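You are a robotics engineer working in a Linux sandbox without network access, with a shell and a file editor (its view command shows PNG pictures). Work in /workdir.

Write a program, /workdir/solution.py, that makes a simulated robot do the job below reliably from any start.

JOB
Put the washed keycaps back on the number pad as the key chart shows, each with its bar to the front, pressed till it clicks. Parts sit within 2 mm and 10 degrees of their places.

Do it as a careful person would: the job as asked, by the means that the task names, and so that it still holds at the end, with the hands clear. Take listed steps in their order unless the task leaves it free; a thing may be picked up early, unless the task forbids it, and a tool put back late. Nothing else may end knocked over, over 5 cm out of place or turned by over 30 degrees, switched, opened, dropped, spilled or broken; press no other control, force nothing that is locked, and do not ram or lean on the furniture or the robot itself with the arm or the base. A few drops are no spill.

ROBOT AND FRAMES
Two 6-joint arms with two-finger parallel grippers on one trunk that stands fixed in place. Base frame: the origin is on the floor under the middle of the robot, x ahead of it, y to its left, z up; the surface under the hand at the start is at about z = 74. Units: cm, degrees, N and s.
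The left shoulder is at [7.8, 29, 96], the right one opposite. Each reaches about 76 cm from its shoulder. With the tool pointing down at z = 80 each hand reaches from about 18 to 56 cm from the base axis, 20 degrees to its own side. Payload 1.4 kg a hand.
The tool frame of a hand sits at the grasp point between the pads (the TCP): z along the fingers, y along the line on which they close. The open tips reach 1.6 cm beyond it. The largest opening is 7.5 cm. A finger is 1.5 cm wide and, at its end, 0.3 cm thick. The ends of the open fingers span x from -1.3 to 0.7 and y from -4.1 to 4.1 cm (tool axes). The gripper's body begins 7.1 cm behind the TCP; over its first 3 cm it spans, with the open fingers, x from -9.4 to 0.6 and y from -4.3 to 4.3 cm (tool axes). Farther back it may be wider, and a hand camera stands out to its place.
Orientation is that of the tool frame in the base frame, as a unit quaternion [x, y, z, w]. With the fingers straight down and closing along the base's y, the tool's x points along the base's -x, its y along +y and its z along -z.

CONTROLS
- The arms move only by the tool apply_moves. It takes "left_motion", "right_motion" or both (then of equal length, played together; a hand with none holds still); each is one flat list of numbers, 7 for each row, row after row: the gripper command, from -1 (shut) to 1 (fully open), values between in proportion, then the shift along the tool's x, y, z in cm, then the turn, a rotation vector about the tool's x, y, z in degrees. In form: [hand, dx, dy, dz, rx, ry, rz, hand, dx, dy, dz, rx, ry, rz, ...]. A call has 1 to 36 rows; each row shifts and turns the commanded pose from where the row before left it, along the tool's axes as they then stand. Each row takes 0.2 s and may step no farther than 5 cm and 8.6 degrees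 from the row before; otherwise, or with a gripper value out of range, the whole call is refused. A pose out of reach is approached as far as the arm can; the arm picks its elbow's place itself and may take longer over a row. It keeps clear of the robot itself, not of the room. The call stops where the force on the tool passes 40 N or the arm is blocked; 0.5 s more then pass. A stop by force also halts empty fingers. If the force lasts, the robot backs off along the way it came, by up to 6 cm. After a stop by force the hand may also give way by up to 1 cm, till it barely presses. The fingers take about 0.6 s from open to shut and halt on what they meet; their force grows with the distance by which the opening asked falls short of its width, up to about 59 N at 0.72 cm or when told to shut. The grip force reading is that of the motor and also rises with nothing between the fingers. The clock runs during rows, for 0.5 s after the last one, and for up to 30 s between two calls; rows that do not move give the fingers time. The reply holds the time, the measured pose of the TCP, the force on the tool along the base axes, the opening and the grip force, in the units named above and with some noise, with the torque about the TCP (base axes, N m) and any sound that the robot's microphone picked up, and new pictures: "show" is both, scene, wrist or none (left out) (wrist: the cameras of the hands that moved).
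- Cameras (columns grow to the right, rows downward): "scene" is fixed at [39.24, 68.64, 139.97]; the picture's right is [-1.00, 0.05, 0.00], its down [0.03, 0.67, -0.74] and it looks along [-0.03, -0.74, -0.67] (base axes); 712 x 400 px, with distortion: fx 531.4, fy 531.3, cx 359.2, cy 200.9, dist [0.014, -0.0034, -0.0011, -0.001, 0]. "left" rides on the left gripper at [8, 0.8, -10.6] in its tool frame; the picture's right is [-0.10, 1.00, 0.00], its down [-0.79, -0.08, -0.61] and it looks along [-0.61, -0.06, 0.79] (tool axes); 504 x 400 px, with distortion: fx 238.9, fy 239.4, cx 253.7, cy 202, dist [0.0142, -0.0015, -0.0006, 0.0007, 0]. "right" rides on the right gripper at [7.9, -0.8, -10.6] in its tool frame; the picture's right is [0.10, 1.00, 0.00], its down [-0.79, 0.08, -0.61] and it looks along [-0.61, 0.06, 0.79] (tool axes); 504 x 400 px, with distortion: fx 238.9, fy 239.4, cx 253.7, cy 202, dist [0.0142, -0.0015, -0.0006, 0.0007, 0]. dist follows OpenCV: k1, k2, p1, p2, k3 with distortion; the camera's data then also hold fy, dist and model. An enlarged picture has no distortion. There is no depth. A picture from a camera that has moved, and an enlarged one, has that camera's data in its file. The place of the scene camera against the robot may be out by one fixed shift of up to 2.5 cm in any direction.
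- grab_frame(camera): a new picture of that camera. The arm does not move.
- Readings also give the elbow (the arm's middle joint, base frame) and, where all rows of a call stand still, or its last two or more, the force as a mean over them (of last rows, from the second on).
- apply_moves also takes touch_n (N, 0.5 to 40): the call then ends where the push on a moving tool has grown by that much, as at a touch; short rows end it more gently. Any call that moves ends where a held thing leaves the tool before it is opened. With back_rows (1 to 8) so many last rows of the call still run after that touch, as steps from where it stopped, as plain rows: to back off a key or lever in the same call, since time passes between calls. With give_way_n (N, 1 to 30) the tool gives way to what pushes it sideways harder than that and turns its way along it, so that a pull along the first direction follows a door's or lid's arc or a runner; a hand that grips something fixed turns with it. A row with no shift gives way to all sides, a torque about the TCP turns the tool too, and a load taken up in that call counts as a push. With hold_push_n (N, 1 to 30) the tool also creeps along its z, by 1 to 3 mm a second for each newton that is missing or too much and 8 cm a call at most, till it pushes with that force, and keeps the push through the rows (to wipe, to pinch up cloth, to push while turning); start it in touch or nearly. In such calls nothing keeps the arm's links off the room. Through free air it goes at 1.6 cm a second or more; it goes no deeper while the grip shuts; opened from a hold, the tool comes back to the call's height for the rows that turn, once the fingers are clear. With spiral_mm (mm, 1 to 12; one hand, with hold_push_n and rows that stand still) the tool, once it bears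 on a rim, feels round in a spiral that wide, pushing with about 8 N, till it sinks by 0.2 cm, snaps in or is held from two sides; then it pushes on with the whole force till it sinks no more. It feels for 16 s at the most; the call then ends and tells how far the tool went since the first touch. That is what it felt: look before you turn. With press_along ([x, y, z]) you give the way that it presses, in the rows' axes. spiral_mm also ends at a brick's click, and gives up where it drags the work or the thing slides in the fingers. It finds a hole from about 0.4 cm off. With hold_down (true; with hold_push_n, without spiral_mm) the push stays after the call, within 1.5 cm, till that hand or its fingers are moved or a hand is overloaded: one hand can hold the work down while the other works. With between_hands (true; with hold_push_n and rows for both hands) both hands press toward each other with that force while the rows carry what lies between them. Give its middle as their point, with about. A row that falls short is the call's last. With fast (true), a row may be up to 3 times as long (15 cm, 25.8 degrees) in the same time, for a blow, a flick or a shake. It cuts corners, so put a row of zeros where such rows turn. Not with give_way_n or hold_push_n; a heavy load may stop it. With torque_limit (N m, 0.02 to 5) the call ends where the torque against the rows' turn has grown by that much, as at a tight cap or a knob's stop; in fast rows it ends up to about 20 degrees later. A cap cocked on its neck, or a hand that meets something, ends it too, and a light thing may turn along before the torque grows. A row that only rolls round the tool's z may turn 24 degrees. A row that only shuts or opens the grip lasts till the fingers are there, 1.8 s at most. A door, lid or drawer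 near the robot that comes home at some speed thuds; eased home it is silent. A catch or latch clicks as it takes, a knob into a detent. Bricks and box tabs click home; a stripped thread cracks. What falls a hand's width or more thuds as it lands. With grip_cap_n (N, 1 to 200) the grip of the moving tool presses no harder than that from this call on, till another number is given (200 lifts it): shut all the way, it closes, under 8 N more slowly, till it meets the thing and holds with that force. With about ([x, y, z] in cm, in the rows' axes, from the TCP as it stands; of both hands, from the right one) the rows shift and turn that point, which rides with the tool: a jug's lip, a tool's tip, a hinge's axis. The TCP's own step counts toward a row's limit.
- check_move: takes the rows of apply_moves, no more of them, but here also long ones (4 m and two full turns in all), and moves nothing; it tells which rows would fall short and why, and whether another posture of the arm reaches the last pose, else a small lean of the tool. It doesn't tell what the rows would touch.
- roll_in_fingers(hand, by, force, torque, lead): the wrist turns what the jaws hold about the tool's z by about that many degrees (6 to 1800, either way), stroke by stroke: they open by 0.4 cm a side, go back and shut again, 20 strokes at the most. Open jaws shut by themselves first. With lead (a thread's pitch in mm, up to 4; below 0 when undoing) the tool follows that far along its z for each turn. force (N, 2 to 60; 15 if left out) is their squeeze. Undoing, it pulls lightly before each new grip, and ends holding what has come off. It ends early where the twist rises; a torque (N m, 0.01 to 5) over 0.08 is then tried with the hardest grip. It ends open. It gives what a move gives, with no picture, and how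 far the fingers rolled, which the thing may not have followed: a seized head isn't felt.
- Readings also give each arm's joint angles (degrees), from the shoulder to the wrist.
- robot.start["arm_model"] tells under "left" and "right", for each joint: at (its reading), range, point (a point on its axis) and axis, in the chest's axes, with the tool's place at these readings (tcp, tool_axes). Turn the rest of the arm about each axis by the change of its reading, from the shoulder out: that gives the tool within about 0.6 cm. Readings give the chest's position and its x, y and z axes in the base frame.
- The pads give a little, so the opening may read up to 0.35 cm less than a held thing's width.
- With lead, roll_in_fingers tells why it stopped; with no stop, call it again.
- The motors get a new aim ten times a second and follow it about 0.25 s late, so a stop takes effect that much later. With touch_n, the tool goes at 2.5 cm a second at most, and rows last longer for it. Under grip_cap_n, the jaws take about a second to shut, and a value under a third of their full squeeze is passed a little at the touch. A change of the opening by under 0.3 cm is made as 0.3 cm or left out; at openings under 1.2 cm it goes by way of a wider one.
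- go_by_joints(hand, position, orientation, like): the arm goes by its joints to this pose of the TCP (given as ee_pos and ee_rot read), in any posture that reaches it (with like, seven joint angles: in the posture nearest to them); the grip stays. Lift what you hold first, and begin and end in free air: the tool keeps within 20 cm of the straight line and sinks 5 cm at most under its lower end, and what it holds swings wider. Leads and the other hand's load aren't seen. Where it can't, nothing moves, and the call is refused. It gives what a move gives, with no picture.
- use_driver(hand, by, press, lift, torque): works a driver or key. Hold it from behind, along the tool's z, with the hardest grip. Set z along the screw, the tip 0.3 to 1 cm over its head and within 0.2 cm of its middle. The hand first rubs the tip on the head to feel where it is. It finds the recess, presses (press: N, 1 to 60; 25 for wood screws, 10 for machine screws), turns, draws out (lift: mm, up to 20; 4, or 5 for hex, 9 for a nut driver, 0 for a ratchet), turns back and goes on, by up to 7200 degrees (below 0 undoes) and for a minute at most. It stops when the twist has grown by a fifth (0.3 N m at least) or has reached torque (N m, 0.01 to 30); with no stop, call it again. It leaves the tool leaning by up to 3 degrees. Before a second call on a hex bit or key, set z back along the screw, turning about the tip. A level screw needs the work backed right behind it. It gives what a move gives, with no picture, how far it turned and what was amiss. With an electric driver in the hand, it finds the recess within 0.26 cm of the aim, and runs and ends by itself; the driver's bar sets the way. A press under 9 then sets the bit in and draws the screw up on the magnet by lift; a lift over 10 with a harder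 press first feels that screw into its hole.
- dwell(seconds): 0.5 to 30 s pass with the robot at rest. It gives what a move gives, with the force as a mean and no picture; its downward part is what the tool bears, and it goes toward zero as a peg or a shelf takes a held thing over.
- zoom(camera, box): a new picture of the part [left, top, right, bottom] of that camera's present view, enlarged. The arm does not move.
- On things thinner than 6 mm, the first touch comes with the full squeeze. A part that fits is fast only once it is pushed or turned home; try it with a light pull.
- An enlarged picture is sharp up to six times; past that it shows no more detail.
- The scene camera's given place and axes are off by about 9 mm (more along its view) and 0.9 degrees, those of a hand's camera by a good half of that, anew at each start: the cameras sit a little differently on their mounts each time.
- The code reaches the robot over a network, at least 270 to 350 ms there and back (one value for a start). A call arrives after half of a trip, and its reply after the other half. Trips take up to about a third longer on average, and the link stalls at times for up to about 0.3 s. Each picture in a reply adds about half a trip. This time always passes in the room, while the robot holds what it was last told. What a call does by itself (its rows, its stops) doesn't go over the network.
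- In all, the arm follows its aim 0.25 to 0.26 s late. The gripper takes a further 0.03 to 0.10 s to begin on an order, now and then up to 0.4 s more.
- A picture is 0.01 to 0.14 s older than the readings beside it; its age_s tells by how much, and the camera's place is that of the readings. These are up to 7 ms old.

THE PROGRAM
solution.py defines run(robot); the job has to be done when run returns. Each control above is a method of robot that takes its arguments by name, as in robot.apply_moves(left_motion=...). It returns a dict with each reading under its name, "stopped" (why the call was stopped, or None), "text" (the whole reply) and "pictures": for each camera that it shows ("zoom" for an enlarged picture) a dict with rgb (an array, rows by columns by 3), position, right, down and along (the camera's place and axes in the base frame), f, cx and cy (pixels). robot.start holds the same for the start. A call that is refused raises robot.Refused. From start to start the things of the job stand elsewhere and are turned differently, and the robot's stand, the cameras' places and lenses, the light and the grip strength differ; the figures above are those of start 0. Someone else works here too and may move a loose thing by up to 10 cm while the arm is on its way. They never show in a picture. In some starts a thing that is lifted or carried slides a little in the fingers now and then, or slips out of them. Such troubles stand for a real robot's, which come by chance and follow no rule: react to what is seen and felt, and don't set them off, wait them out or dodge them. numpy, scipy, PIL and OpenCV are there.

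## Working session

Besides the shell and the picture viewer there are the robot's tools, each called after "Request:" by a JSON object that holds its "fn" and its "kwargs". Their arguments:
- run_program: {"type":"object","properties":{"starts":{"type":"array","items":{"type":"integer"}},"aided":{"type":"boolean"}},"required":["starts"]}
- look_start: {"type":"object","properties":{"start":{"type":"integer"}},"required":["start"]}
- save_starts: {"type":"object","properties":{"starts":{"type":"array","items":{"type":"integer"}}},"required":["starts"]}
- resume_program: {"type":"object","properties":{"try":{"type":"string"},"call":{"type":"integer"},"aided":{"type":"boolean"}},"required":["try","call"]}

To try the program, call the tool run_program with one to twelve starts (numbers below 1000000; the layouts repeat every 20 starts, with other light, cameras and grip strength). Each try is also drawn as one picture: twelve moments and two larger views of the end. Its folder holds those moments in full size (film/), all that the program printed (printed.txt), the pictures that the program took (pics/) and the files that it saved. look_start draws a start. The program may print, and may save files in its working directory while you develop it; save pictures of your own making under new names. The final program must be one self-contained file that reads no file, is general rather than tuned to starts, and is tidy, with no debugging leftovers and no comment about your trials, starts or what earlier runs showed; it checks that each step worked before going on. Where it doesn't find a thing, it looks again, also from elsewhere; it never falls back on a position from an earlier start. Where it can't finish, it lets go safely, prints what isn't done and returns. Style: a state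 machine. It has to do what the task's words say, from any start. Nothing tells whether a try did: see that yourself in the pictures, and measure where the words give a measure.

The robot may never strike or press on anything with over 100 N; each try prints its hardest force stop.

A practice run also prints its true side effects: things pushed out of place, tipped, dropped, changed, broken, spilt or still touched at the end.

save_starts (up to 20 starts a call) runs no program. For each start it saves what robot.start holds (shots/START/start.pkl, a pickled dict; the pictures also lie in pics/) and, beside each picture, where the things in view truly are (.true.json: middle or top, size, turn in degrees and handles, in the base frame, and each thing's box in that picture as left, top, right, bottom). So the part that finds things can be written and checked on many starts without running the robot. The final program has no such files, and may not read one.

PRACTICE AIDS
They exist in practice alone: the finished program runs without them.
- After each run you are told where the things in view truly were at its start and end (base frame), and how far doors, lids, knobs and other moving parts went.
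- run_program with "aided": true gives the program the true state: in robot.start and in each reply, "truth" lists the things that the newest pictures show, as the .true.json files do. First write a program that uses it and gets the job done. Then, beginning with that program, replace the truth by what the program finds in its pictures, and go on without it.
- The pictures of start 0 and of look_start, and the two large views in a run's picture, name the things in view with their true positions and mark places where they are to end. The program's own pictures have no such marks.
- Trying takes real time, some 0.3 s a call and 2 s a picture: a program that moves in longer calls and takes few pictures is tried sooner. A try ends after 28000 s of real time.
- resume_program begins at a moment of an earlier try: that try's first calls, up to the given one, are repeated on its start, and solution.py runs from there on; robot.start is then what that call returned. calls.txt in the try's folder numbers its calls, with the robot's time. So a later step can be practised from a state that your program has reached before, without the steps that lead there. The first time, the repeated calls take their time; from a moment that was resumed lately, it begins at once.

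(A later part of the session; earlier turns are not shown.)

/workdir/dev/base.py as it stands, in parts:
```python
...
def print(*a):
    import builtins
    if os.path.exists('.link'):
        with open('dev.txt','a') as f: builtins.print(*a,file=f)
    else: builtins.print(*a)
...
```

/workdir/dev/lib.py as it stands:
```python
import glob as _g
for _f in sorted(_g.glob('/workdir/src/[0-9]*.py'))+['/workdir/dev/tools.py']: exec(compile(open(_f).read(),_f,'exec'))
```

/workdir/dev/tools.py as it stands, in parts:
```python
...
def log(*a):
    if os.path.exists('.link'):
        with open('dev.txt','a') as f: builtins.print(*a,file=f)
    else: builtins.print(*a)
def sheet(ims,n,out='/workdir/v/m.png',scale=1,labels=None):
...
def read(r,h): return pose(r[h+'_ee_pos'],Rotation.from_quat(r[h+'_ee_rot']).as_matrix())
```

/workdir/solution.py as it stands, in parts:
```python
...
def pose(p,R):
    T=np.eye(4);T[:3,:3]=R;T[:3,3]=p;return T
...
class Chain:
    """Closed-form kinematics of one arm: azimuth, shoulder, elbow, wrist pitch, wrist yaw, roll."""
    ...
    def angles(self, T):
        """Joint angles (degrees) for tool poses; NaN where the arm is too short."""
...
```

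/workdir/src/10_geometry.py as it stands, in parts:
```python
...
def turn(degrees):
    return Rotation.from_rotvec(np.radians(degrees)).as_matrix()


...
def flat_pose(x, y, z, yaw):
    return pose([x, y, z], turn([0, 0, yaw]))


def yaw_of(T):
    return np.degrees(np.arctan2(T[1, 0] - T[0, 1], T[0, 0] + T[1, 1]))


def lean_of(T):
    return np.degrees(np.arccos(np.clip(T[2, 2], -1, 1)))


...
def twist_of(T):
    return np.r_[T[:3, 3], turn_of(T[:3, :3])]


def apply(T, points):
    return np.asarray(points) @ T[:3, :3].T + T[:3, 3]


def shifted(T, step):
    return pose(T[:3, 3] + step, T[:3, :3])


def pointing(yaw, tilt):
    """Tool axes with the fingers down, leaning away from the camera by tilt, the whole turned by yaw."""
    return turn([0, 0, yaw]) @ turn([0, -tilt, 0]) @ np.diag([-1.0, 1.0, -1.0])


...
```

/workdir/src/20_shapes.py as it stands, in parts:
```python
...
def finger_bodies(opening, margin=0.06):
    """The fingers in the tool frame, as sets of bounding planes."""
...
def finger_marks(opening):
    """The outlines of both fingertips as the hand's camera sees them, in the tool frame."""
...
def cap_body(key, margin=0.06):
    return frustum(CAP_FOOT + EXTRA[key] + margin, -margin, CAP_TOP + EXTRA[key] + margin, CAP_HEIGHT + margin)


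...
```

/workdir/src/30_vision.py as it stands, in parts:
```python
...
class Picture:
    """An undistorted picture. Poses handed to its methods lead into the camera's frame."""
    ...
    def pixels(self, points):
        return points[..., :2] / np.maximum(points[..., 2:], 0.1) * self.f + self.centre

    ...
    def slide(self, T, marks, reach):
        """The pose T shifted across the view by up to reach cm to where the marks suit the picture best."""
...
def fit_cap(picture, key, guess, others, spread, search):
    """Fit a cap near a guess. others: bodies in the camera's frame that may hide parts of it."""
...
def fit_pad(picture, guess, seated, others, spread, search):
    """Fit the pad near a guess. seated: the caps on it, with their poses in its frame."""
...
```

View /workdir/v/m.png

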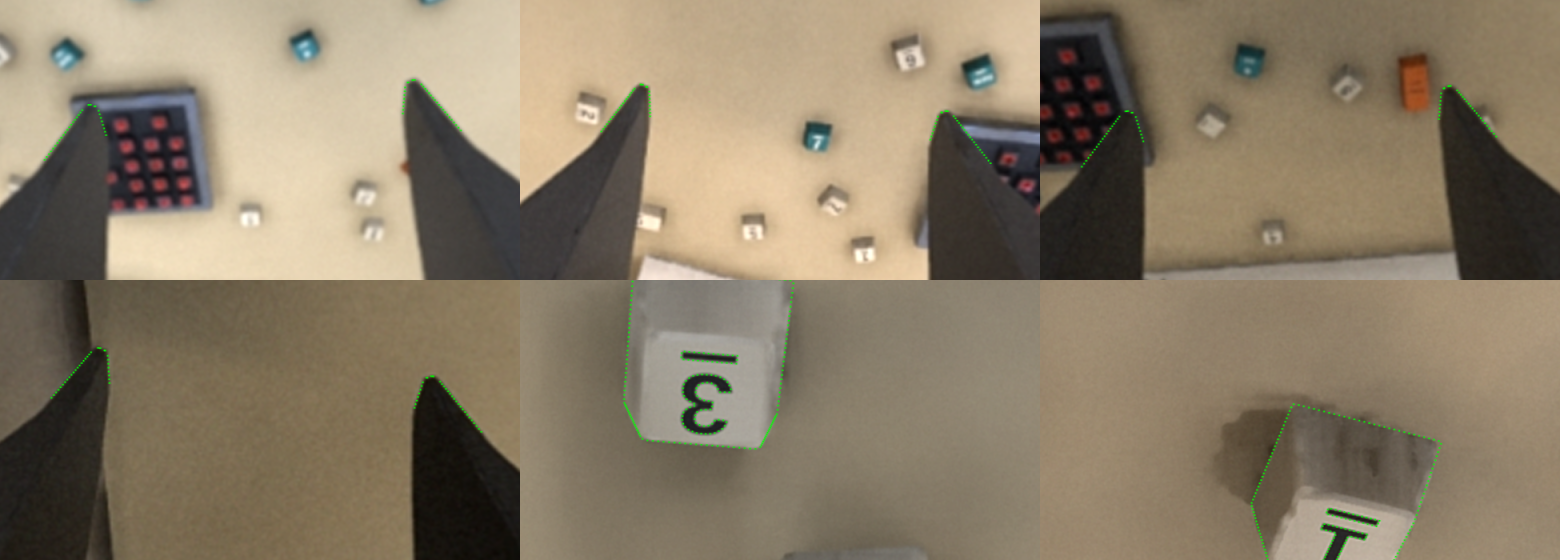

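```bash
cd /workdir; cat > dev/arm0.py <<'E'


NONE=np.zeros((0,6,4))
LAG=np.array([.28,1.0,.6,.55,.5,.45])
class Arm:
    def __init__(s,robot,hand):
        s.robot,s.hand=robot,hand;s.chain=Chain(robot.start,hand);s.reply=robot.start
        T=read(robot.start,hand);s.q=s.chain.angles(T);s.aim=s.q.copy();s.grip=1.0;s.offset=np.zeros(6)
        s.full=Picture(robot.start['pictures'][hand]);s.given=inv(T)@s.full.place;s.mount=s.given.copy();s.opening=7.5;s.hist=[]
    @property
    def tool(s): return s.chain.tool(s.q+s.offset)
    def send(s,path,grips=None,**k):
        rows=[];A=s.chain.tool(s.aim)
        for i,q in enumerate(path):
            B=s.chain.tool(q);rows+=[s.grip if grips is None else grips[i],*twist_of(inv(A)@B)];A=B
        s.reply=r=s.robot.apply_moves(**{s.hand+'_motion':[float(x) for x in rows]},show='none',**k)
        s.aim=np.array(path[-1]);s.q=s.chain.angles(read(r,s.hand));s.opening=r[s.hand+'_opening']
        s.hist.append(('move',np.array(path),s.q.copy(),{a:b for a,b in r.items() if a not in('pictures','text','truth')}))
        extra=[l for l in r['text'].split('\n') if not l.startswith(('left_','right_','chest','clock','left joints','right joints','truth'))]
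        if extra:log('   TEXT',extra)
        return r
    def line(s,a,b,step=4.,rot=8.):
        n=1
        while True:
            P=[a+(b-a)*k/n for k in range(n+1)];Ts=[s.chain.tool(q) for q in P]
            d=np.array([twist_of(inv(A)@B) for A,B in zip(Ts,Ts[1:])])
            if norm(d[:,:3],axis=1).max()<=step and norm(d[:,3:],axis=1).max()<=rot:return P[1:]
            n+=1
    def go(s,T,step=4.,gain=1.,**k):
        q=s.chain.angles(T)-s.offset;assert np.isfinite(q).all(),T
        e=q-s.q;aim=np.where(np.abs(e)>.08,q+gain*LAG*np.sign(e),s.aim)
        r=s.send(s.line(s.aim,aim,step),**k);log('  go',T[:3,3],'miss',s.tool[:3,3]-T[:3,3],s.q-q,'F',r[s.hand+'_force'])
        return r
    def fingers(s,opening,n=3,**k):
        s.grip=opening/3.75-1;return s.send([s.aim]*n,**k)
    def look(s,point,z):
        u=s.full.pixels(apply(inv(s.tool@s.mount),point));half=s.full.size/z/2;u=np.clip(u,half,s.full.size-half)
        shot=s.robot.zoom(camera=s.hand,box=[int(a) for a in np.r_[u-half,u+half]])['pictures']['zoom'];p=Picture(shot)
        s.q=s.chain.angles(p.place@inv(s.given));p.world=s.tool@s.mount;p.fingers=finger_bodies(s.opening)@s.mount
        s.hist.append(('look',shot,s.q.copy(),s.offset.copy(),s.opening))
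        return p
    def calibrate(s):
        p=s.look(apply(s.tool,[0,0,0]),2.6);mk=finger_marks(s.opening);res=[]
        for dz in (-1.2,-.4,.4,1.2):
            T=p.slide(shifted(inv(s.given),[0,0,dz]),mk,1.2);res.append(p.fit(T,lambda T:mk,inv(s.given),[2,2,2,.3,.3,.3]))
        T,sh,_=max(res,key=lambda r:r[1]);s.mount=inv(T);log('mount',twist_of(s.given@T),sh)
    def anchor(s,camera):
        s.offset=s.chain.angles(camera@inv(s.mount))-s.q
def truth(r,key):
    for t in r.get('truth',[]):
        if t['name'].startswith(key):return t['centre'],t['yaw'],t['tilt']
def see_pad(a,PAD,seated={},z=2.2,at=None,search=.5,extra=NONE):
    p=a.look(apply(PAD,[0,0,2]) if at is None else at,z)
    T,sh,cov=fit_pad(p,inv(p.world)@PAD,seated,np.vstack([p.fingers,extra]),[1,1,1,2,2,2],search)
    a.anchor(PAD@inv(T));p.world=a.tool@a.mount;return p,T,sh
def first_pad(a,PAD):
    p=a.look(apply(PAD,[0,0,2]),1.6);res=[]
    for dz in (-1,0,1):
      for yaw in (-3,0,3):
        res.append(fit_pad(p,shifted(inv(p.world)@PAD@flat_pose(0,0,0,yaw),[0,0,dz]),{},p.fingers,[2,2,2,4,4,4],2.5))
    T,sh,_=max(res,key=lambda r:r[1]);a.anchor(PAD@inv(T));log('first pad',sh,a.offset)
    p,T,sh=see_pad(a,PAD);log('pad',sh,a.offset)
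def see_cap(a,key,C,search=.8,z=4.5):
    p=a.look(apply(C,[0,0,.5]),z);T,sh,cov=fit_cap(p,key,inv(p.world)@C,p.fingers,[1,1,1,2,2,10],search)
    return p.world@T,sh
def grasp(side,tilt,height):
    """tool pose in the cap's frame"""
    R=pointing(side,tilt);low=R@np.array([.54*np.sign(tilt),0,1.55]);mid=R@np.array([.54*np.clip(tilt/25,-1,1)*.6,0,1.55])
    return pose([-mid[0],-mid[1],height-low[2]],R)
def pick(a,key,C,G,force=25):
    a.grip=3.2/3.75-1
    a.go(shifted(C@G,[0,0,3]));C,sh=see_cap(a,key,C,1.2,4);log('cap',C[:3,3],yaw_of(C),lean_of(C),sh)
    a.go(shifted(C@G,[0,0,1.2]));C,sh=see_cap(a,key,C,.5,5);log('cap',C[:3,3],yaw_of(C),lean_of(C),sh)
    for i in range(4):
        a.go(C@G,step=.5);C,sh=see_cap(a,key,C,.4,5);e=twist_of(inv(C@G)@a.tool);log('cap',C[:3,3],yaw_of(C),lean_of(C),sh,'off',e)
        if norm(e[:3])<.15:break
    r=a.fingers(0,6,grip_cap_n=force);log('shut',a.opening,r[a.hand+'_grasp_force'])
    C,sh=see_cap(a,key,C,.4,5);H=inv(a.tool)@C;log('held',twist_of(G@H),sh)
    a.go(shifted(a.tool,[0,0,3.5]));C,sh=see_cap(a,key,a.tool@H,.3,5);H=inv(a.tool)@C;log('held',twist_of(G@H),sh,a.opening)
    return H
def both(a,key,H,PAD,seated={},z=3):
    p,T,sh=see_pad(a,PAD,seated,z,apply(a.tool@H,[0,0,0]),.4,cap_body(key,.1)[None]@inv(H)@a.mount)
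    U,sh2,_=fit_cap(p,key,inv(a.mount)@H,p.fingers,[.3,.3,.3,5,5,5],.3)
    rel=inv(T)@U;return a.mount@U,twist_of(pose(-SPOT[key])@rel),round(sh,2),round(sh2,2)
E
cat > dev/build0.sh <<'E'
cd /workdir; cat src/[0-3]*.py dev/tools.py dev/arm0.py - > solution.py
E
sh dev/build0.sh <<'E'
def run(robot):
    L=Arm(robot,'left');R=Arm(robot,'right');PAD=flat_pose(48.5,5,74,-90)
    try:
        R.go(pose([26,-42,96],pointing(0,0)))
        L.go(pose([35,40,90],pointing(0,0)));L.calibrate()
        L.go(pose([45,7,83],pointing(-20,5)));first_pad(L,PAD)
        key='star';G=grasp(90,15,.45);H=pick(L,key,flat_pose(40.3,17.8,74,-68),G)
        for h in (3.0,2.5,2.5,2.3,2.1,1.9,1.7,1.5,1.3,1.1,.9,.6,.3,0,-.5,-1,-1.5,-2.2,-3):
            if h>1.4:
                r=L.go(PAD@pose(SPOT[key]+[0,0,h])@inv(H),step=2 if h>2.6 else .5);T0=L.chain.tool(L.aim);h0=h
            else:
                r=L.send(L.line(L.aim,L.chain.angles(shifted(T0,[0,0,h-h0])),.3))
            H,e,s1,s2=both(L,key,H,PAD);log('H',h,'rel',e,s1,s2,'inhand',twist_of(G@H),'F',r['left_force'],L.opening,truth(r,key))
            if r['stopped'] or 'click' in r['text']:break
        L.fingers(2.2);L.go(shifted(L.tool,[0,0,3]));r=robot.grab_frame(camera='left');log(truth(r,key));see_pad(L,PAD)
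    finally: pickle.dump((L.hist,L.mount,L.given),open('log.pkl','wb'))
E
```

```text
(no output)
```

Request:
{"fn": "run_program", "kwargs": {"starts": [0], "aided": true}}

```text
start 0: the program ran to its end; ended at 35 s after 26 calls; force stops 0; side effects: none; picture: runs/005_start0/film.png
truly, at the start (base frame, cm): number pad middle [48.5, 5.0, 74.7], turned -90.0 degrees; lock keycap middle [39.6, 0.9, 74.5], turned -57.0 degrees; slash keycap middle [45.7, -8.4, 74.5], turned -91.0 degrees; star keycap middle [40.3, 17.8, 74.5], turned -68.0 degrees; minus keycap middle [36.8, 26.2, 74.5], turned -72.0 degrees; seven keycap middle [51.2, -6.4, 74.5], turned -27.0 degrees; eight keycap middle [58.1, 23.3, 74.5], turned -100.0 degrees; nine keycap middle [30.0, -7.2, 74.5], turned -62.0 degrees; plus keycap middle [34.1, 7.1, 74.5], turned -98.0 degrees; four keycap middle [55.6, 12.7, 74.5], turned -93.0 degrees; five keycap middle [54.7, -12.1, 74.5], turned -80.0 degrees; six keycap middle [38.9, -3.8, 74.5], turned -64.0 degrees; one keycap middle [55.8, -3.2, 74.5], turned -73.0 degrees; two keycap middle [45.5, -24.0, 74.5], turned -11.0 degrees; three keycap middle [53.9, 22.4, 74.5], turned -109.0 degrees; enter keycap middle [50.9, 27.0, 74.5], turned -128.0 degrees
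truly, at the end (base frame, cm): number pad middle [54.0, 5.9, 74.7], turned -89.0 degrees; lock keycap middle [39.6, 0.9, 74.5], turned -57.0 degrees; slash keycap middle [45.7, -8.4, 74.5], turned -91.0 degrees; star keycap middle [38.1, 15.6, 74.8], turned 15.0 degrees; minus keycap middle [36.8, 26.2, 74.5], turned -72.0 degrees; seven keycap middle [51.2, -6.4, 74.5], turned -27.0 degrees; eight keycap middle [58.1, 23.3, 74.5], turned -100.0 degrees; nine keycap middle [30.0, -7.2, 74.5], turned -62.0 degrees; plus keycap middle [34.1, 7.1, 74.5], turned -98.0 degrees; four keycap middle [55.6, 12.7, 74.5], turned -93.0 degrees; five keycap middle [54.7, -12.1, 74.5], turned -80.0 degrees; six keycap middle [38.9, -3.8, 74.5], turned -64.0 degrees; one keycap middle [55.8, -3.2, 74.5], turned -73.0 degrees; two keycap middle [45.5, -24.0, 74.5], turned -11.0 degrees; three keycap middle [53.9, 22.4, 74.5], turned -109.0 degrees; enter keycap middle [50.9, 27.0, 74.5], turned -128.0 degrees
```

```bash
cd /workdir; cat $(ls -d runs/* | tail -1)/dev.txt | cut -c1-230
```

```text
  go [ 26. -42.  96.] miss [-0.17 -0.02  0.1 ] [-0.05 -0.43  0.2   0.13 -0.21 -0.17] F [2.5, -0.3, 1.4]
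  go [35. 40. 90.] miss [-0.23  0.03 -0.14] [-0.01 -0.12  0.55 -0.17  0.32  0.1 ] F [-0.5, 0.1, 0.7]
mount [ 0.35  0.14 -0.09 -0.56  0.67  0.46] 1.0
  go [45.  7. 83.] miss [ 0.43 -0.35 -0.12] [-0.14  0.44 -0.62 -0.79  0.06  0.06] F [-3.5, 2.4, -1.2]
first pad 0.9536637931034483 [ 0.96  3.04 -4.64  4.24  0.2   0.11]
pad 0.9773950484391819 [ 0.95  3.02 -4.61  4.23  0.2   0.12]
  go [40.1  17.72 79.09] miss [0.12 0.06 0.06] [ 0.18  0.24 -0.57  0.55 -0.08  0.09] F [2.7, -1.0, 0.0]
cap [41.11 17.86 74.07] -67.42995557240957 1.303407387010872 0.9259259259259259
  go [40.95 17.76 77.35] miss [ 0.06  0.05 -0.19] [ 0.09  0.4  -0.13 -0.22 -0.05  0.36] F [-1.8, 0.4, 1.1]
cap [41.03 17.86 73.88] -68.0060258555385 1.107110400340456 0.8148148148148148
  go [40.87 17.77 75.97] miss [-0.19  0.18 -0.28] [ 0.13  0.35  0.2  -0.06  0.09 -0.01] F [0.5, -0.4, 1.7]
cap [40.98 17.8  73.8 ] -67.97370962269974 1.3881911300997596 0.7222222222222222 off [ 0.05  0.3   0.15 -0.36  0.08  0.02]
  go [40.83 17.71 75.89] miss [-0.06 -0.02  0.05] [-0.13 -0.05 -0.08  0.28  0.16  0.02] F [0.6, -0.1, -1.3]
cap [40.97 17.6  73.91] -67.79133663651444 1.374711117975879 0.7222222222222222 off [-0.05  0.18  0.04  0.11  0.13  0.28]
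  go [40.82 17.51 76.  ] miss [-0.    0.05  0.05] [-0.03 -0.21  0.22 -0.16  0.23  0.07] F [0.3, -0.2, -0.8]
cap [40.99 17.6  73.94] -68.08940533262208 1.2341622646512438 0.7592592592592593 off [-0.06  0.05 -0.07 -0.26 -0.07 -0.2 ]
shut 1.46 22.3
held [-0.01 -0.11 -0.18 -0.28 -0.25 -0.42] 0.7222222222222222
  go [40.95 17.46 79.76] miss [ 0.04 -0.04  0.31] [-0.1  -0.65  0.25 -0.08  0.15  0.  ] F [0.8, 1.2, -3.0]
held [-0.   -0.08 -0.2  -0.21 -0.28 -0.4 ] 0.6851851851851852 1.46
   TEXT ['stopped in row 4 (left hand): the held thing left the tool; the commanded pose is now the measured one']
  go [52.17  4.03 79.29] miss [-6.29  9.82  1.83] [  7.23 -27.61  46.98 -18.65   2.14  -9.38] F [0.6, -0.2, 0.4]
H 3.0 rel [-10.31  -6.21   5.03  -1.27   0.9   17.31] 0.12 0.01 inhand [-0.3   0.08 -0.   -0.08  0.1   1.1 ] F [0.6, -0.2, 0.4] 0.0 ([38.1, 15.6, 74.8], 15.0, 103)
  go [45.91 13.99 84.1 ] miss [-9.89  2.    3.24] [ -3.01 -23.33  26.92  -3.9    0.18  -2.75] F [2.2, -0.6, -0.4]
([38.1, 15.6, 74.8], 15.0, 103)
```

```bash
cd /workdir; d=$(ls -d runs/* | tail -1); cat $d/calls.txt | tail -14; python3 - <<E
exec(open('dev/lib.py').read())
h,mount,given=pickle.load(open('$d/log.pkl','rb'))
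L=[e for e in h if e[0]=='look']
F=sorted(glob.glob('$d/film/*.png'))
sheet([e[1]['rgb'] for e in L[3:11]]+[cv2.imread(f)[...,::-1][:400,100:604] for f in F[6:10]],4,scale=.8,labels=list(range(8))+[f[-10:] for f in F[6:10]])
E
```

```text
13 20.6 s apply_moves
14 20.9 s zoom
15 22.2 s apply_moves
16 22.6 s zoom
17 25.7 s apply_moves
18 26.1 s zoom
19 27.4 s apply_moves
20 27.7 s zoom
21 30.0 s apply_moves
22 30.3 s zoom
23 32.2 s apply_moves
24 33.9 s apply_moves
25 34.2 s grab_frame
26 34.8 s zoom
```

View /workdir/v/m.png

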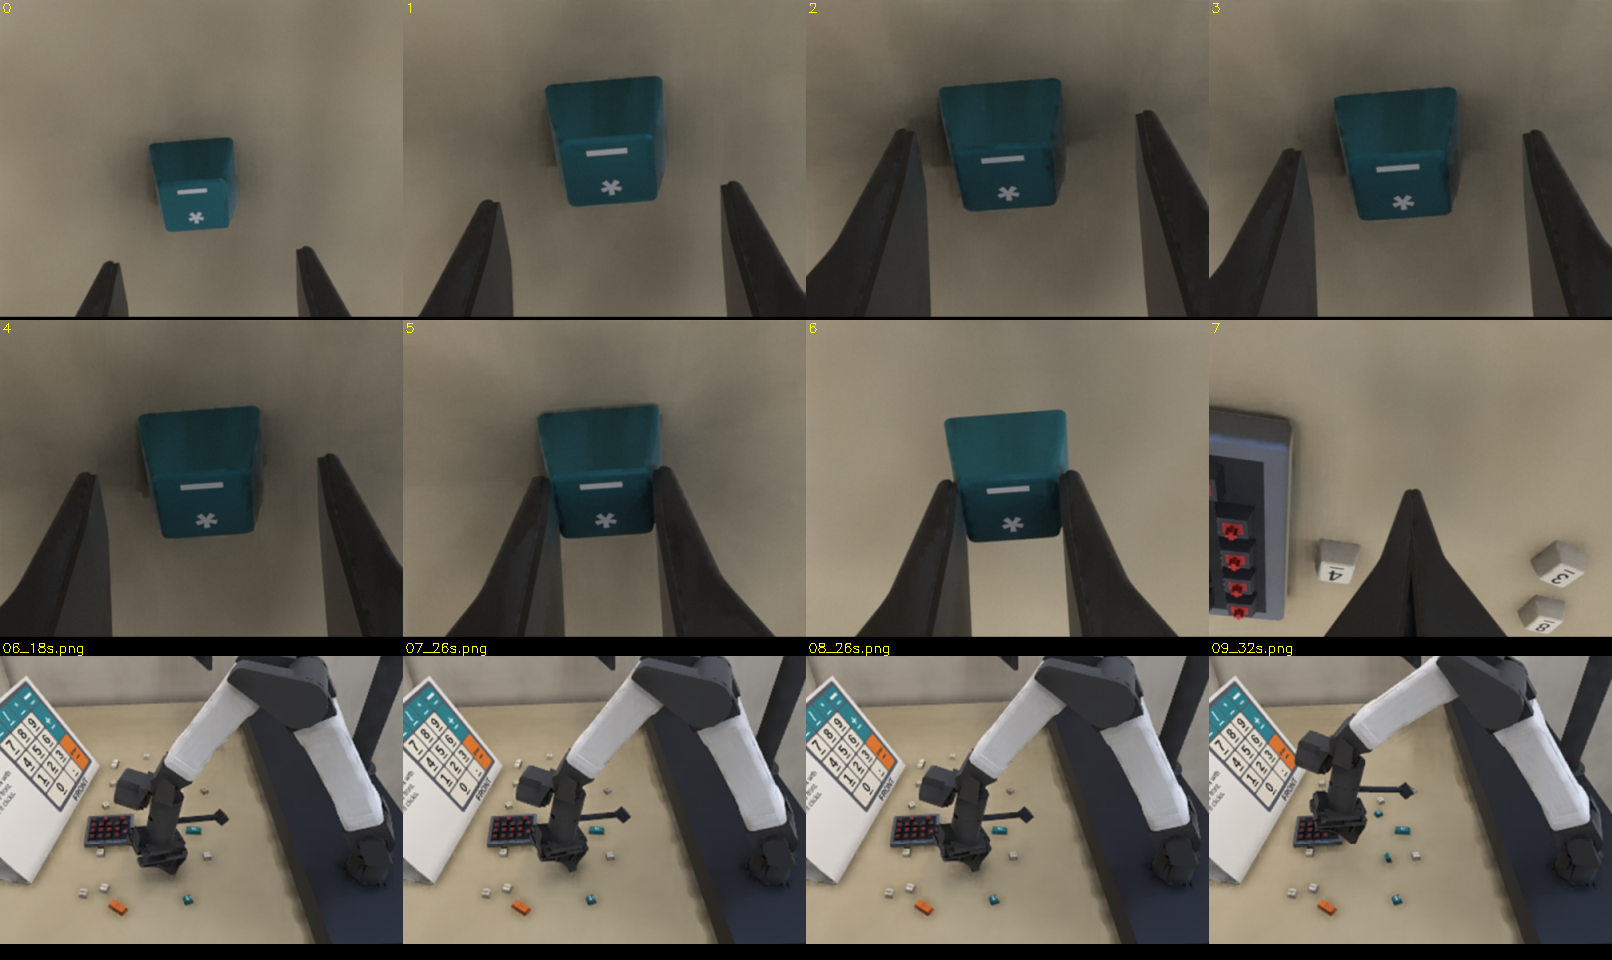

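```bash
cd /workdir; d=$(ls -d runs/* | tail -1); python3 - <<E
exec(open('dev/lib.py').read())
h,mount,given=pickle.load(open('$d/log.pkl','rb'))
L=[e for e in h if e[0]=='look']
F=sorted(glob.glob('$d/film/*.png'))
sheet([cv2.imread(f)[...,::-1][200:500,0:500] for f in [F[0],F[2],F[3],F[4],F[5],F[9],F[11]]]+[L[-1][1]['rgb'][:300]],4,scale=.8,labels=[f[-10:] for f in [F[0],F[2],F[3],F[4],F[5],F[9],F[11]]]+['last'])
print([e[3]['left_ee_pos'] for e in h if e[0]=='move'])
E
cat $d/printed.txt
```

```text
[[34.77, 40.03, 89.86], [45.43, 6.65, 82.88], [39.49, 17.34, 79.34], [40.31, 17.33, 77.45], [39.98, 17.49, 76.04], [40.08, 17.23, 76.28], [40.12, 17.1, 76.39], [40.22, 16.98, 76.55], [40.29, 16.95, 80.24], [45.31, 13.24, 81.45], [45.32, 13.26, 81.44], [35.15, 15.65, 86.81]]
```

View /workdir/v/m.png

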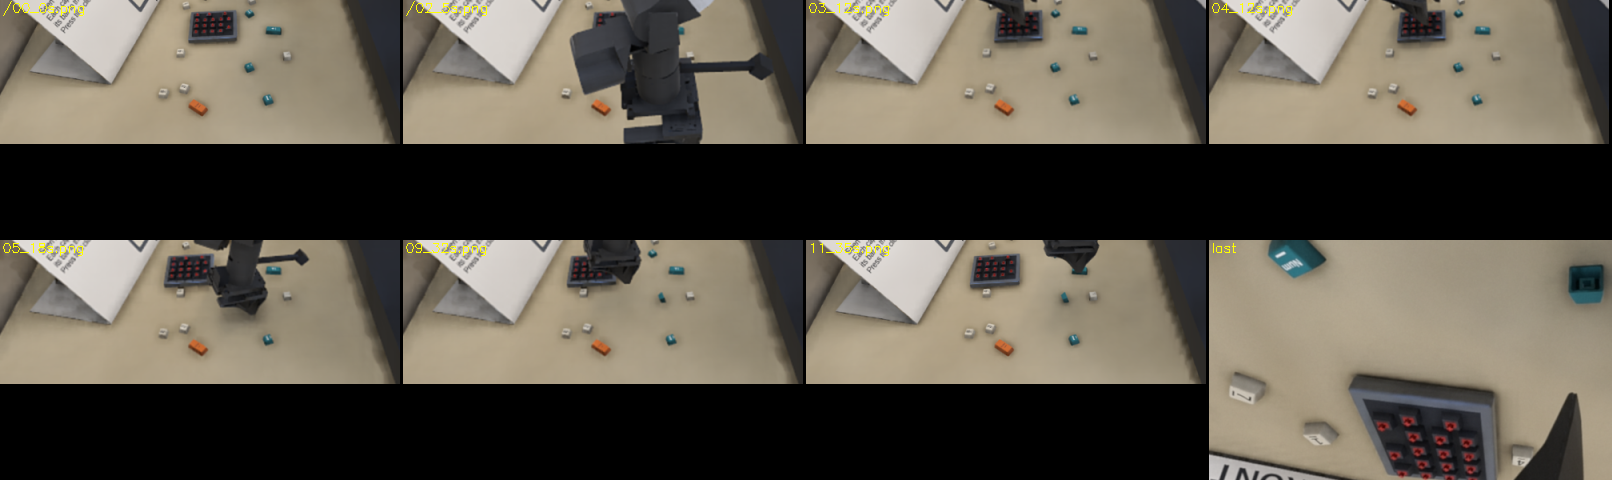

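```bash
cd /workdir; python3 - <<'E'
s=open('dev/arm0.py').read()
s=s.replace("s.opening=r[s.hand+'_opening']\n","s.opening=r[s.hand+'_opening']\n        if r['stopped']: s.aim=s.q.copy()\n",1)
s+='''
def true_pad(robot,h='left'):
    c,yaw,_=truth(robot.grab_frame(camera='scene'),'number');return flat_pose(c[0],c[1],74,yaw)
'''
open('dev/arm0.py','w').write(s)
E
sh dev/build0.sh <<'E'
def run(robot):
    L=Arm(robot,'left');R=Arm(robot,'right');PAD=flat_pose(48.5,5,74,-90)
    try:
        R.go(pose([26,-42,96],pointing(0,0)))
        L.go(pose([35,40,90],pointing(0,0)));L.calibrate()
        L.go(pose([45,7,83],pointing(-20,5)));PAD=true_pad(robot);first_pad(L,PAD)
        key='star';G=grasp(90,15,.45);c,yaw,_=truth(robot.grab_frame(camera='scene'),key);H=pick(L,key,flat_pose(c[0],c[1],74,yaw),G);PAD=true_pad(robot)
        for h in (3.0,2.5,2.5,2.3,2.1,1.9,1.7,1.5,1.3,1.1,.9,.6,.3,0,-.5,-1,-1.5,-2.2,-3):
            if h>1.4:
                r=L.go(PAD@pose(SPOT[key]+[0,0,h])@inv(H),step=2 if h>2.6 else .5);T0=L.chain.tool(L.aim);h0=h
            else:
                r=L.send(L.line(L.aim,L.chain.angles(shifted(T0,[0,0,h-h0])),.3))
            if r['stopped']:break
            H,e,s1,s2=both(L,key,H,PAD);log('H',h,'rel',e,s1,s2,'inhand',twist_of(G@H),'F',r['left_force'],L.opening,truth(r,key))
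            if r['stopped'] or 'click' in r['text']:break
        L.fingers(2.2);L.go(shifted(L.tool,[0,0,3]));r=robot.grab_frame(camera='left');log(truth(r,key));see_pad(L,PAD)
    finally: pickle.dump((L.hist,L.mount,L.given),open('log.pkl','wb'))
E
```

```text
(no output)
```

Request:
{"fn": "run_program", "kwargs": {"starts": [20], "aided": true}}

```text
start 20: the program ran to its end; ended at 72 s after 67 calls; force stops 0; side effects: none; picture: runs/006_start20/film.png
truly, at the start (base frame, cm): number pad middle [48.5, 5.0, 74.7], turned -90.0 degrees; lock keycap middle [39.6, 0.9, 74.5], turned -57.0 degrees; slash keycap middle [45.7, -8.4, 74.5], turned -91.0 degrees; star keycap middle [40.3, 17.8, 74.5], turned -68.0 degrees; minus keycap middle [36.8, 26.2, 74.5], turned -72.0 degrees; seven keycap middle [51.2, -6.4, 74.5], turned -27.0 degrees; eight keycap middle [58.1, 23.3, 74.5], turned -100.0 degrees; nine keycap middle [30.0, -7.2, 74.5], turned -62.0 degrees; plus keycap middle [34.1, 7.1, 74.5], turned -98.0 degrees; four keycap middle [55.6, 12.7, 74.5], turned -93.0 degrees; five keycap middle [54.7, -12.1, 74.5], turned -80.0 degrees; six keycap middle [38.9, -3.8, 74.5], turned -64.0 degrees; one keycap middle [55.8, -3.2, 74.5], turned -73.0 degrees; two keycap middle [45.5, -24.0, 74.5], turned -11.0 degrees; three keycap middle [53.9, 22.4, 74.5], turned -109.0 degrees; enter keycap middle [50.9, 27.0, 74.5], turned -128.0 degrees
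truly, at the end (base frame, cm): number pad middle [48.6, 5.0, 74.7], turned -89.0 degrees; lock keycap middle [39.6, 0.9, 74.5], turned -57.0 degrees; slash keycap middle [45.7, -8.4, 74.5], turned -91.0 degrees; star keycap middle [52.4, 4.1, 76.4], turned -89.0 degrees; minus keycap middle [36.8, 26.2, 74.5], turned -72.0 degrees; seven keycap middle [51.2, -6.4, 74.5], turned -27.0 degrees; eight keycap middle [58.1, 23.3, 74.5], turned -100.0 degrees; nine keycap middle [30.0, -7.2, 74.5], turned -62.0 degrees; plus keycap middle [34.1, 7.1, 74.5], turned -98.0 degrees; four keycap middle [55.6, 12.7, 74.5], turned -93.0 degrees; five keycap middle [54.7, -12.1, 74.5], turned -80.0 degrees; six keycap middle [38.9, -3.8, 74.5], turned -64.0 degrees; one keycap middle [55.8, -3.2, 74.5], turned -73.0 degrees; two keycap middle [45.5, -24.0, 74.5], turned -11.0 degrees; three keycap middle [53.9, 22.4, 74.5], turned -109.0 degrees; enter keycap middle [50.9, 27.0, 74.5], turned -128.0 degrees
```

```bash
cd /workdir; cat $(ls -d runs/* | tail -1)/dev.txt | cut -c1-230 | tail -n +5
```

```text
first pad 0.9547413793103449 [ 0.82  3.05 -4.6   4.22  0.36 -0.13]
pad 0.9784714747039828 [ 0.8   3.08 -4.66  4.27  0.38 -0.14]
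  go [40.1  17.72 79.09] miss [-0.01  0.03 -0.05] [ 0.15  0.07  0.02 -0.02 -0.22 -0.08] F [2.9, -0.9, -0.8]
cap [41.08 17.76 74.02] -67.82124466683612 1.0878551024045955 0.9444444444444444
  go [40.92 17.67 77.31] miss [ 0.12 -0.01 -0.2 ] [ 0.12  0.45 -0.18 -0.33 -0.2   0.24] F [-3.0, 1.3, 0.5]
cap [41.01 17.77 73.82] -68.04904122252836 1.1521543973883823 0.8518518518518519
  go [40.85 17.68 75.91] miss [-0.21  0.12 -0.19] [ 0.03  0.16  0.28 -0.02  0.09 -0.17] F [-0.1, -0.2, 1.0]
cap [40.97 17.74 73.75] -68.12984753579707 1.2982932646269492 0.7592592592592593 off [ 0.09  0.21  0.12 -0.37  0.03 -0.14]
  go [40.82 17.66 75.84] miss [-0.23  0.14 -0.18] [ 0.1   0.02  0.49 -0.28 -0.06  0.15] F [-1.3, -0.3, -0.3]
cap [40.89 17.68 73.84] -68.17365743754084 0.5108027777510866 1.0 off [ 0.08  0.23  0.26 -0.47  1.19  0.12]
  go [40.71 17.59 75.93] miss [-0.23  0.13 -0.12] [ 0.02  0.1   0.16  0.26  0.14 -0.18] F [1.3, -0.1, -1.3]
cap [40.95 17.5  73.86] -68.84694614989755 1.08343514796277 0.7407407407407407 off [ 0.17  0.33  0.05 -0.7  -0.6  -0.72]
  go [40.79 17.42 75.95] miss [ 0.04  0.19 -0.08] [ 0.29  0.13  0.01 -0.09 -0.02  0.17] F [-1.8, -0.6, 0.1]
cap [40.94 17.65 73.72] -68.13129346175054 1.383665163154826 0.7222222222222222 off [-0.07 -0.01 -0.01  0.25 -0.28  0.55]
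shut 1.59 22.3
held [-0.02 -0.02  0.1  -0.16  0.06  0.77] 0.7222222222222222
  go [40.8  17.53 79.31] miss [0.08 0.01 0.1 ] [ 0.06 -0.18  0.03 -0.1   0.01  0.02] F [1.2, -0.9, -1.9]
held [-0.01 -0.01  0.08 -0.16 -0.14  0.5 ] 0.7037037037037037 1.59
  go [52.1   4.03 79.  ] miss [ 0.02 -0.04 -0.02] [-0.02 -0.43  0.91 -0.82 -0.01  0.04] F [-4.6, 3.7, -0.8]
H 3.0 rel [-0.    0.25  3.13 -0.11 -0.36 -0.1 ] 0.97 0.87 inhand [ 0.    0.02  0.06 -0.31 -0.31  0.3 ] F [-4.6, 3.7, -0.8] 1.58 ([52.6, 4.0, 77.9], -90.0, 2)
  go [52.07  4.04 78.53] miss [-0.32  0.14 -0.48] [-0.12  0.39  0.28  0.24  0.36 -0.39] F [4.5, -1.6, -1.1]
H 2.5 rel [-0.19 -0.57  1.93 -0.29  0.44 -0.07] 0.97 0.89 inhand [-0.01 -0.06  0.13  0.28 -0.36  0.15] F [4.5, -1.6, -1.1] 1.58 ([51.9, 4.2, 76.6], -90.0, 2)
  go [52.16  4.02 78.46] miss [0.09 0.07 0.03] [ 0.16 -0.05  0.03 -0.12 -0.2   0.26] F [-7.1, 3.8, 0.5]
H 2.5 rel [ 0.24  0.08  2.61  0.13  0.25 -0.25] 0.95 0.89 inhand [-0.01 -0.05  0.12  0.26  0.02  0.3 ] F [-7.1, 3.8, 0.5] 1.58 ([52.5, 3.8, 77.4], -90.0, 2)
  go [52.16  4.03 78.27] miss [-0.07  0.08 -0.2 ] [ 0.09  0.46 -0.49  0.44 -0.19  0.1 ] F [2.6, -1.6, -1.0]
H 2.3 rel [-0.11 -0.12  1.97 -0.54  0.11 -0.02] 0.97 0.91 inhand [-0.01 -0.06  0.13  0.23 -0.    0.23] F [2.6, -1.6, -1.0] 1.58 ([52.3, 4.1, 76.7], -90.0, 2)
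  go [52.17  4.03 78.06] miss [-0.16 -0.09 -0.29] [-0.19  0.21  0.22 -0.18  0.07 -0.  ] F [5.2, -2.9, 0.0]
H 2.1 rel [-0.04 -0.11  1.77 -0.26 -0.05 -0.34] 0.97 0.93 inhand [-0.01 -0.05  0.13  0.3  -0.09  0.2 ] F [5.2, -2.9, 0.0] 1.58 ([52.3, 4.1, 76.5], -90.0, 2)
  go [52.16  4.03 77.86] miss [-0.02 -0.04  0.27] [ 0.03 -0.23 -0.15  0.34 -0.21 -0.16] F [-1.4, 0.2, -1.5]
H 1.9 rel [ 0.06  0.    2.12 -0.12 -0.31  0.15] 0.97 0.91 inhand [-0.01 -0.06  0.13  0.29 -0.17  0.22] F [-1.4, 0.2, -1.5] 1.58 ([52.4, 4.0, 76.8], -89.0, 2)
  go [52.17  4.03 77.66] miss [-0.02  0.   -0.11] [ 0.01 -0.03  0.32 -0.31 -0.04 -0.1 ] F [1.7, -0.8, 4.0]
H 1.7 rel [ 0.   -0.09  1.71  0.21 -0.09 -0.14] 0.97 0.91 inhand [-0.01 -0.07  0.12  0.44 -0.09  0.08] F [1.7, -0.8, 4.0] 1.58 ([52.4, 4.1, 76.4], -89.0, 2)
  go [52.18  4.03 77.46] miss [-0.12  0.04  0.23] [ 0.   -0.19 -0.17  0.63 -0.08 -0.02] F [-4.5, 2.9, 0.5]
H 1.5 rel [ 0.01 -0.08  1.72 -0.21  0.2  -0.03] 0.97 0.96 inhand [-0.02 -0.07  0.12  0.43 -0.01  0.14] F [-4.5, 2.9, 0.5] 1.58 ([52.4, 4.1, 76.4], -89.0, 2)
H 1.3 rel [ 0.02 -0.08  1.72 -0.2   0.13 -0.07] 0.97 0.93 inhand [-0.01 -0.07  0.12  0.42 -0.07  0.11] F [-4.8, 2.9, 1.9] 1.58 ([52.4, 4.1, 76.4], -89.0, 2)
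H 1.1 rel [ 0.02 -0.08  1.71 -0.23  0.04 -0.12] 0.97 0.91 inhand [-0.01 -0.07  0.12  0.39 -0.17  0.05] F [-2.0, 1.1, 2.6] 1.58 ([52.4, 4.1, 76.4], -89.0, 2)
H 0.9 rel [ 0.02 -0.1   1.72 -0.42  0.08 -0.1 ] 0.97 0.94 inhand [-0.01 -0.09  0.14  0.22 -0.14  0.08] F [-1.2, 0.5, 4.1] 1.58 ([52.4, 4.1, 76.4], -89.0, 2)
H 0.6 rel [ 0.03 -0.08  1.7  -0.36 -0.08 -0.16] 0.97 0.94 inhand [-0.01 -0.07  0.12  0.23 -0.28  0.03] F [2.1, -1.5, 5.9] 1.58 ([52.4, 4.1, 76.4], -89.0, 2)
H 0.3 rel [ 0.03 -0.08  1.7  -0.35  0.04 -0.24] 0.96 0.93 inhand [-0.01 -0.07  0.13  0.24 -0.16 -0.07] F [-0.7, 1.0, 5.6] 1.58 ([52.4, 4.1, 76.4], -89.0, 2)
H 0 rel [ 0.03 -0.1   1.71 -0.53  0.08 -0.06] 0.97 0.94 inhand [-0.02 -0.09  0.14  0.06 -0.12  0.12] F [-0.7, 0.3, 6.9] 1.58 ([52.4, 4.1, 76.4], -89.0, 2)
H -0.5 rel [ 0.03 -0.09  1.7  -0.56 -0.15 -0.2 ] 0.96 0.91 inhand [-0.01 -0.08  0.13  0.02 -0.34 -0.02] F [-3.0, 1.7, 8.4] 1.58 ([52.4, 4.0, 76.4], -89.0, 2)
H -1 rel [ 0.03 -0.08  1.7  -0.58 -0.09 -0.12] 0.97 0.94 inhand [-0.01 -0.08  0.12 -0.01 -0.27  0.06] F [0.1, -0.3, 9.6] 1.58 ([52.4, 4.0, 76.4], -89.0, 2)
H -1.5 rel [ 0.04 -0.08  1.69 -0.44 -0.11 -0.23] 0.97 0.91 inhand [-0.01 -0.07  0.12  0.1  -0.29 -0.05] F [-1.8, 0.1, 11.6] 1.58 ([52.4, 4.0, 76.4], -89.0, 2)
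H -2.2 rel [ 0.03 -0.09  1.7  -0.54 -0.08 -0.21] 0.97 0.93 inhand [-0.01 -0.08  0.13  0.   -0.25 -0.02] F [-2.9, 1.4, 13.4] 1.58 ([52.4, 4.0, 76.4], -89.0, 2)
H -3 rel [ 0.03 -0.09  1.7  -0.45  0.   -0.27] 0.96 0.93 inhand [-0.01 -0.08  0.13  0.07 -0.18 -0.09] F [-0.5, 0.7, 15.1] 1.58 ([52.4, 4.0, 76.4], -89.0, 2)
  go [52.05  4.04 81.17] miss [-0.14  0.18 -0.59] [-0.02  0.67 -0.    0.09  0.39 -0.13] F [-3.2, 1.9, -0.8]
([52.4, 4.1, 76.4], -89.0, 0)
```

```bash
cd /workdir; tail -9 runs/006_start20/calls.txt
sh dev/build0.sh <<'E'
def run(robot):
    T=read(robot.start,'left');d=T[:3,:3].T@[0,0,-.7]
    for i in range(10):
        r=robot.apply_moves(left_motion=[-1,*(d/2),0,0,0]*2,show='none')
        t=robot.zoom(camera='left',box=[200,140,310,227])
        log(i,r['left_ee_pos'],r['left_force'],r['left_opening'],truth(t,'star'),truth(t,'number'),[l for l in r['text'].split('\n') if not l.startswith(('left_','right_','chest','clock','left joints','truth'))])
        if r['stopped']:break
E
```

```text
59 63.3 s zoom
60 64.9 s apply_moves
61 65.3 s zoom
62 66.9 s apply_moves
63 67.2 s zoom
64 69.3 s apply_moves
65 70.8 s apply_moves
66 71.0 s grab_frame
67 71.5 s zoom
```

Request:
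{"fn": "resume_program", "kwargs": {"try": "006_start20", "call": 62, "aided": true}}

```text
start 20: the program ran to its end; ended at 77 s after 12 calls; force stops 1, the hardest at 40 N; side effects: kp star is still touched; picture: runs/007_start20/film.png
truly, at the start (base frame, cm): number pad middle [48.5, 5.0, 74.7], turned -90.0 degrees; lock keycap middle [39.6, 0.9, 74.5], turned -57.0 degrees; slash keycap middle [45.7, -8.4, 74.5], turned -91.0 degrees; star keycap middle [40.3, 17.8, 74.5], turned -68.0 degrees; minus keycap middle [36.8, 26.2, 74.5], turned -72.0 degrees; seven keycap middle [51.2, -6.4, 74.5], turned -27.0 degrees; eight keycap middle [58.1, 23.3, 74.5], turned -100.0 degrees; nine keycap middle [30.0, -7.2, 74.5], turned -62.0 degrees; plus keycap middle [34.1, 7.1, 74.5], turned -98.0 degrees; four keycap middle [55.6, 12.7, 74.5], turned -93.0 degrees; five keycap middle [54.7, -12.1, 74.5], turned -80.0 degrees; six keycap middle [38.9, -3.8, 74.5], turned -64.0 degrees; one keycap middle [55.8, -3.2, 74.5], turned -73.0 degrees; two keycap middle [45.5, -24.0, 74.5], turned -11.0 degrees; three keycap middle [53.9, 22.4, 74.5], turned -109.0 degrees; enter keycap middle [50.9, 27.0, 74.5], turned -128.0 degrees
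truly, at the end (base frame, cm): number pad middle [48.6, 5.0, 74.7], turned -89.0 degrees; lock keycap middle [39.6, 0.9, 74.5], turned -57.0 degrees; slash keycap middle [45.7, -8.4, 74.5], turned -91.0 degrees; star keycap middle [52.4, 4.1, 76.6], turned -90.0 degrees; minus keycap middle [36.8, 26.2, 74.5], turned -72.0 degrees; seven keycap middle [51.2, -6.4, 74.5], turned -27.0 degrees; eight keycap middle [58.1, 23.3, 74.5], turned -100.0 degrees; nine keycap middle [30.0, -7.2, 74.5], turned -62.0 degrees; plus keycap middle [34.1, 7.1, 74.5], turned -98.0 degrees; four keycap middle [55.6, 12.7, 74.5], turned -93.0 degrees; five keycap middle [54.7, -12.1, 74.5], turned -80.0 degrees; six keycap middle [38.9, -3.8, 74.5], turned -64.0 degrees; one keycap middle [55.8, -3.2, 74.5], turned -73.0 degrees; two keycap middle [45.5, -24.0, 74.5], turned -11.0 degrees; three keycap middle [53.9, 22.4, 74.5], turned -109.0 degrees; enter keycap middle [50.9, 27.0, 74.5], turned -128.0 degrees
```

```bash
cd /workdir; cat $(ls -d runs/* | tail -1)/dev.txt | cut -c1-230
```

```text
0 [52.04, 3.12, 77.82] [-5.9, 2.4, 16.8] 1.58 ([52.4, 4.0, 76.4], -89.0, 2) ([48.6, 5.0, 74.7], -90.0, 0) []
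1 [52.05, 3.14, 77.78] [-5.5, 3.4, 18.7] 1.58 ([52.4, 4.0, 76.4], -89.0, 2) ([48.6, 5.0, 74.7], -90.0, 0) []
2 [52.1, 3.15, 77.71] [-7.5, 4.8, 20.8] 1.58 ([52.4, 4.0, 76.4], -90.0, 2) ([48.6, 5.0, 74.7], -90.0, 0) []
3 [52.03, 3.05, 77.53] [-10.1, 4.5, 22.8] 1.61 ([52.4, 4.0, 76.4], -90.0, 1) ([48.6, 5.0, 74.7], -90.0, 0) []
4 [52.19, 3.21, 77.38] [-9.3, 4.8, 24.7] 1.64 ([52.4, 4.0, 76.4], -90.0, 1) ([48.6, 5.0, 74.7], -90.0, 0) []
5 [52.2, 3.24, 77.73] [0.0, -1.7, 0.4] 1.69 ([52.4, 4.1, 76.6], -90.0, 10) ([48.5, 5.0, 74.7], -90.0, 0) ['stops so far: 1, the hardest at 40 N', 'stopped in row 2 (left hand): the force on the tool passed its limit at 40 N (the r
```

```bash
cd /workdir; cat >> dev/arm0.py <<'E'
def restore(robot,hand,run):
    h,mount,given=pickle.load(open(glob.glob(f'/workdir/runs/{run}*/log.pkl')[0],'rb'))[:3]
    st=pickle.load(open('/workdir/shots/0/start.pkl','rb'))
    now=robot.start;robot.start=dict(st,**{k:v for k,v in now.items() if k.startswith(('left_','right_'))})
    a=Arm(robot,hand);robot.start=now;a.mount,a.given=mount,given;a.offset=[e for e in h if e[0]=='look'][min(3,len(h))][3];a.opening=now[hand+'_opening'];a.grip=a.opening/3.75-1
    return a,h
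E
sh dev/build0.sh <<'E'
def run(robot):
    L,h=restore(robot,'left','005')
    P=np.array([38.1,15.6,74.8]);L.grip=1
    try:
        for yaw,tilt,back in [(15,10,1),(15,35,1),(-20,30,1),(50,30,1),(-75,25,0),(85,20,0)]:
            L.go(pose(P+[0,0,3]-turn([0,0,yaw])@[back,0,0],pointing(yaw,tilt)));L.look(P,5)
    finally: pickle.dump((L.hist,L.mount,L.given),open('log.pkl','wb'))
E
```

```text
(no output)
```

Request:
{"fn": "resume_program", "kwargs": {"try": "005_start0", "call": 24, "aided": true}}

```text
start 0: the program ran to its end; ended at 55 s after 12 calls; force stops 0; side effects: none; picture: runs/008_start0/film.png
truly, at the start (base frame, cm): number pad middle [48.5, 5.0, 74.7], turned -90.0 degrees; lock keycap middle [39.6, 0.9, 74.5], turned -57.0 degrees; slash keycap middle [45.7, -8.4, 74.5], turned -91.0 degrees; star keycap middle [40.3, 17.8, 74.5], turned -68.0 degrees; minus keycap middle [36.8, 26.2, 74.5], turned -72.0 degrees; seven keycap middle [51.2, -6.4, 74.5], turned -27.0 degrees; eight keycap middle [58.1, 23.3, 74.5], turned -100.0 degrees; nine keycap middle [30.0, -7.2, 74.5], turned -62.0 degrees; plus keycap middle [34.1, 7.1, 74.5], turned -98.0 degrees; four keycap middle [55.6, 12.7, 74.5], turned -93.0 degrees; five keycap middle [54.7, -12.1, 74.5], turned -80.0 degrees; six keycap middle [38.9, -3.8, 74.5], turned -64.0 degrees; one keycap middle [55.8, -3.2, 74.5], turned -73.0 degrees; two keycap middle [45.5, -24.0, 74.5], turned -11.0 degrees; three keycap middle [53.9, 22.4, 74.5], turned -109.0 degrees; enter keycap middle [50.9, 27.0, 74.5], turned -128.0 degrees
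truly, at the end (base frame, cm): number pad middle [54.0, 5.9, 74.7], turned -89.0 degrees; lock keycap middle [39.6, 0.9, 74.5], turned -57.0 degrees; slash keycap middle [45.7, -8.4, 74.5], turned -91.0 degrees; star keycap middle [38.1, 15.6, 74.8], turned 15.0 degrees; minus keycap middle [36.8, 26.2, 74.5], turned -72.0 degrees; seven keycap middle [51.2, -6.4, 74.5], turned -27.0 degrees; eight keycap middle [58.1, 23.3, 74.5], turned -100.0 degrees; nine keycap middle [30.0, -7.2, 74.5], turned -62.0 degrees; plus keycap middle [34.1, 7.1, 74.5], turned -98.0 degrees; four keycap middle [55.6, 12.7, 74.5], turned -93.0 degrees; five keycap middle [54.7, -12.1, 74.5], turned -80.0 degrees; six keycap middle [38.9, -3.8, 74.5], turned -64.0 degrees; one keycap middle [55.8, -3.2, 74.5], turned -73.0 degrees; two keycap middle [45.5, -24.0, 74.5], turned -11.0 degrees; three keycap middle [53.9, 22.4, 74.5], turned -109.0 degrees; enter keycap middle [50.9, 27.0, 74.5], turned -128.0 degrees
```

```bash
cd /workdir; d=$(ls -d runs/* | tail -1); python3 - <<E
exec(open('dev/lib.py').read())
h,mount,given=pickle.load(open('$d/log.pkl','rb'))
L=[e[1]['rgb'] for e in h if e[0]=='look']
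h,mount,given=pickle.load(open('runs/006_start20/log.pkl','rb'))
L+=[e[1]['rgb'] for e in h if e[0]=='look'][-2:]
sheet([255*(i/255)**.6 for i in L],4,scale=1)
E
```

```text
(no output)
```

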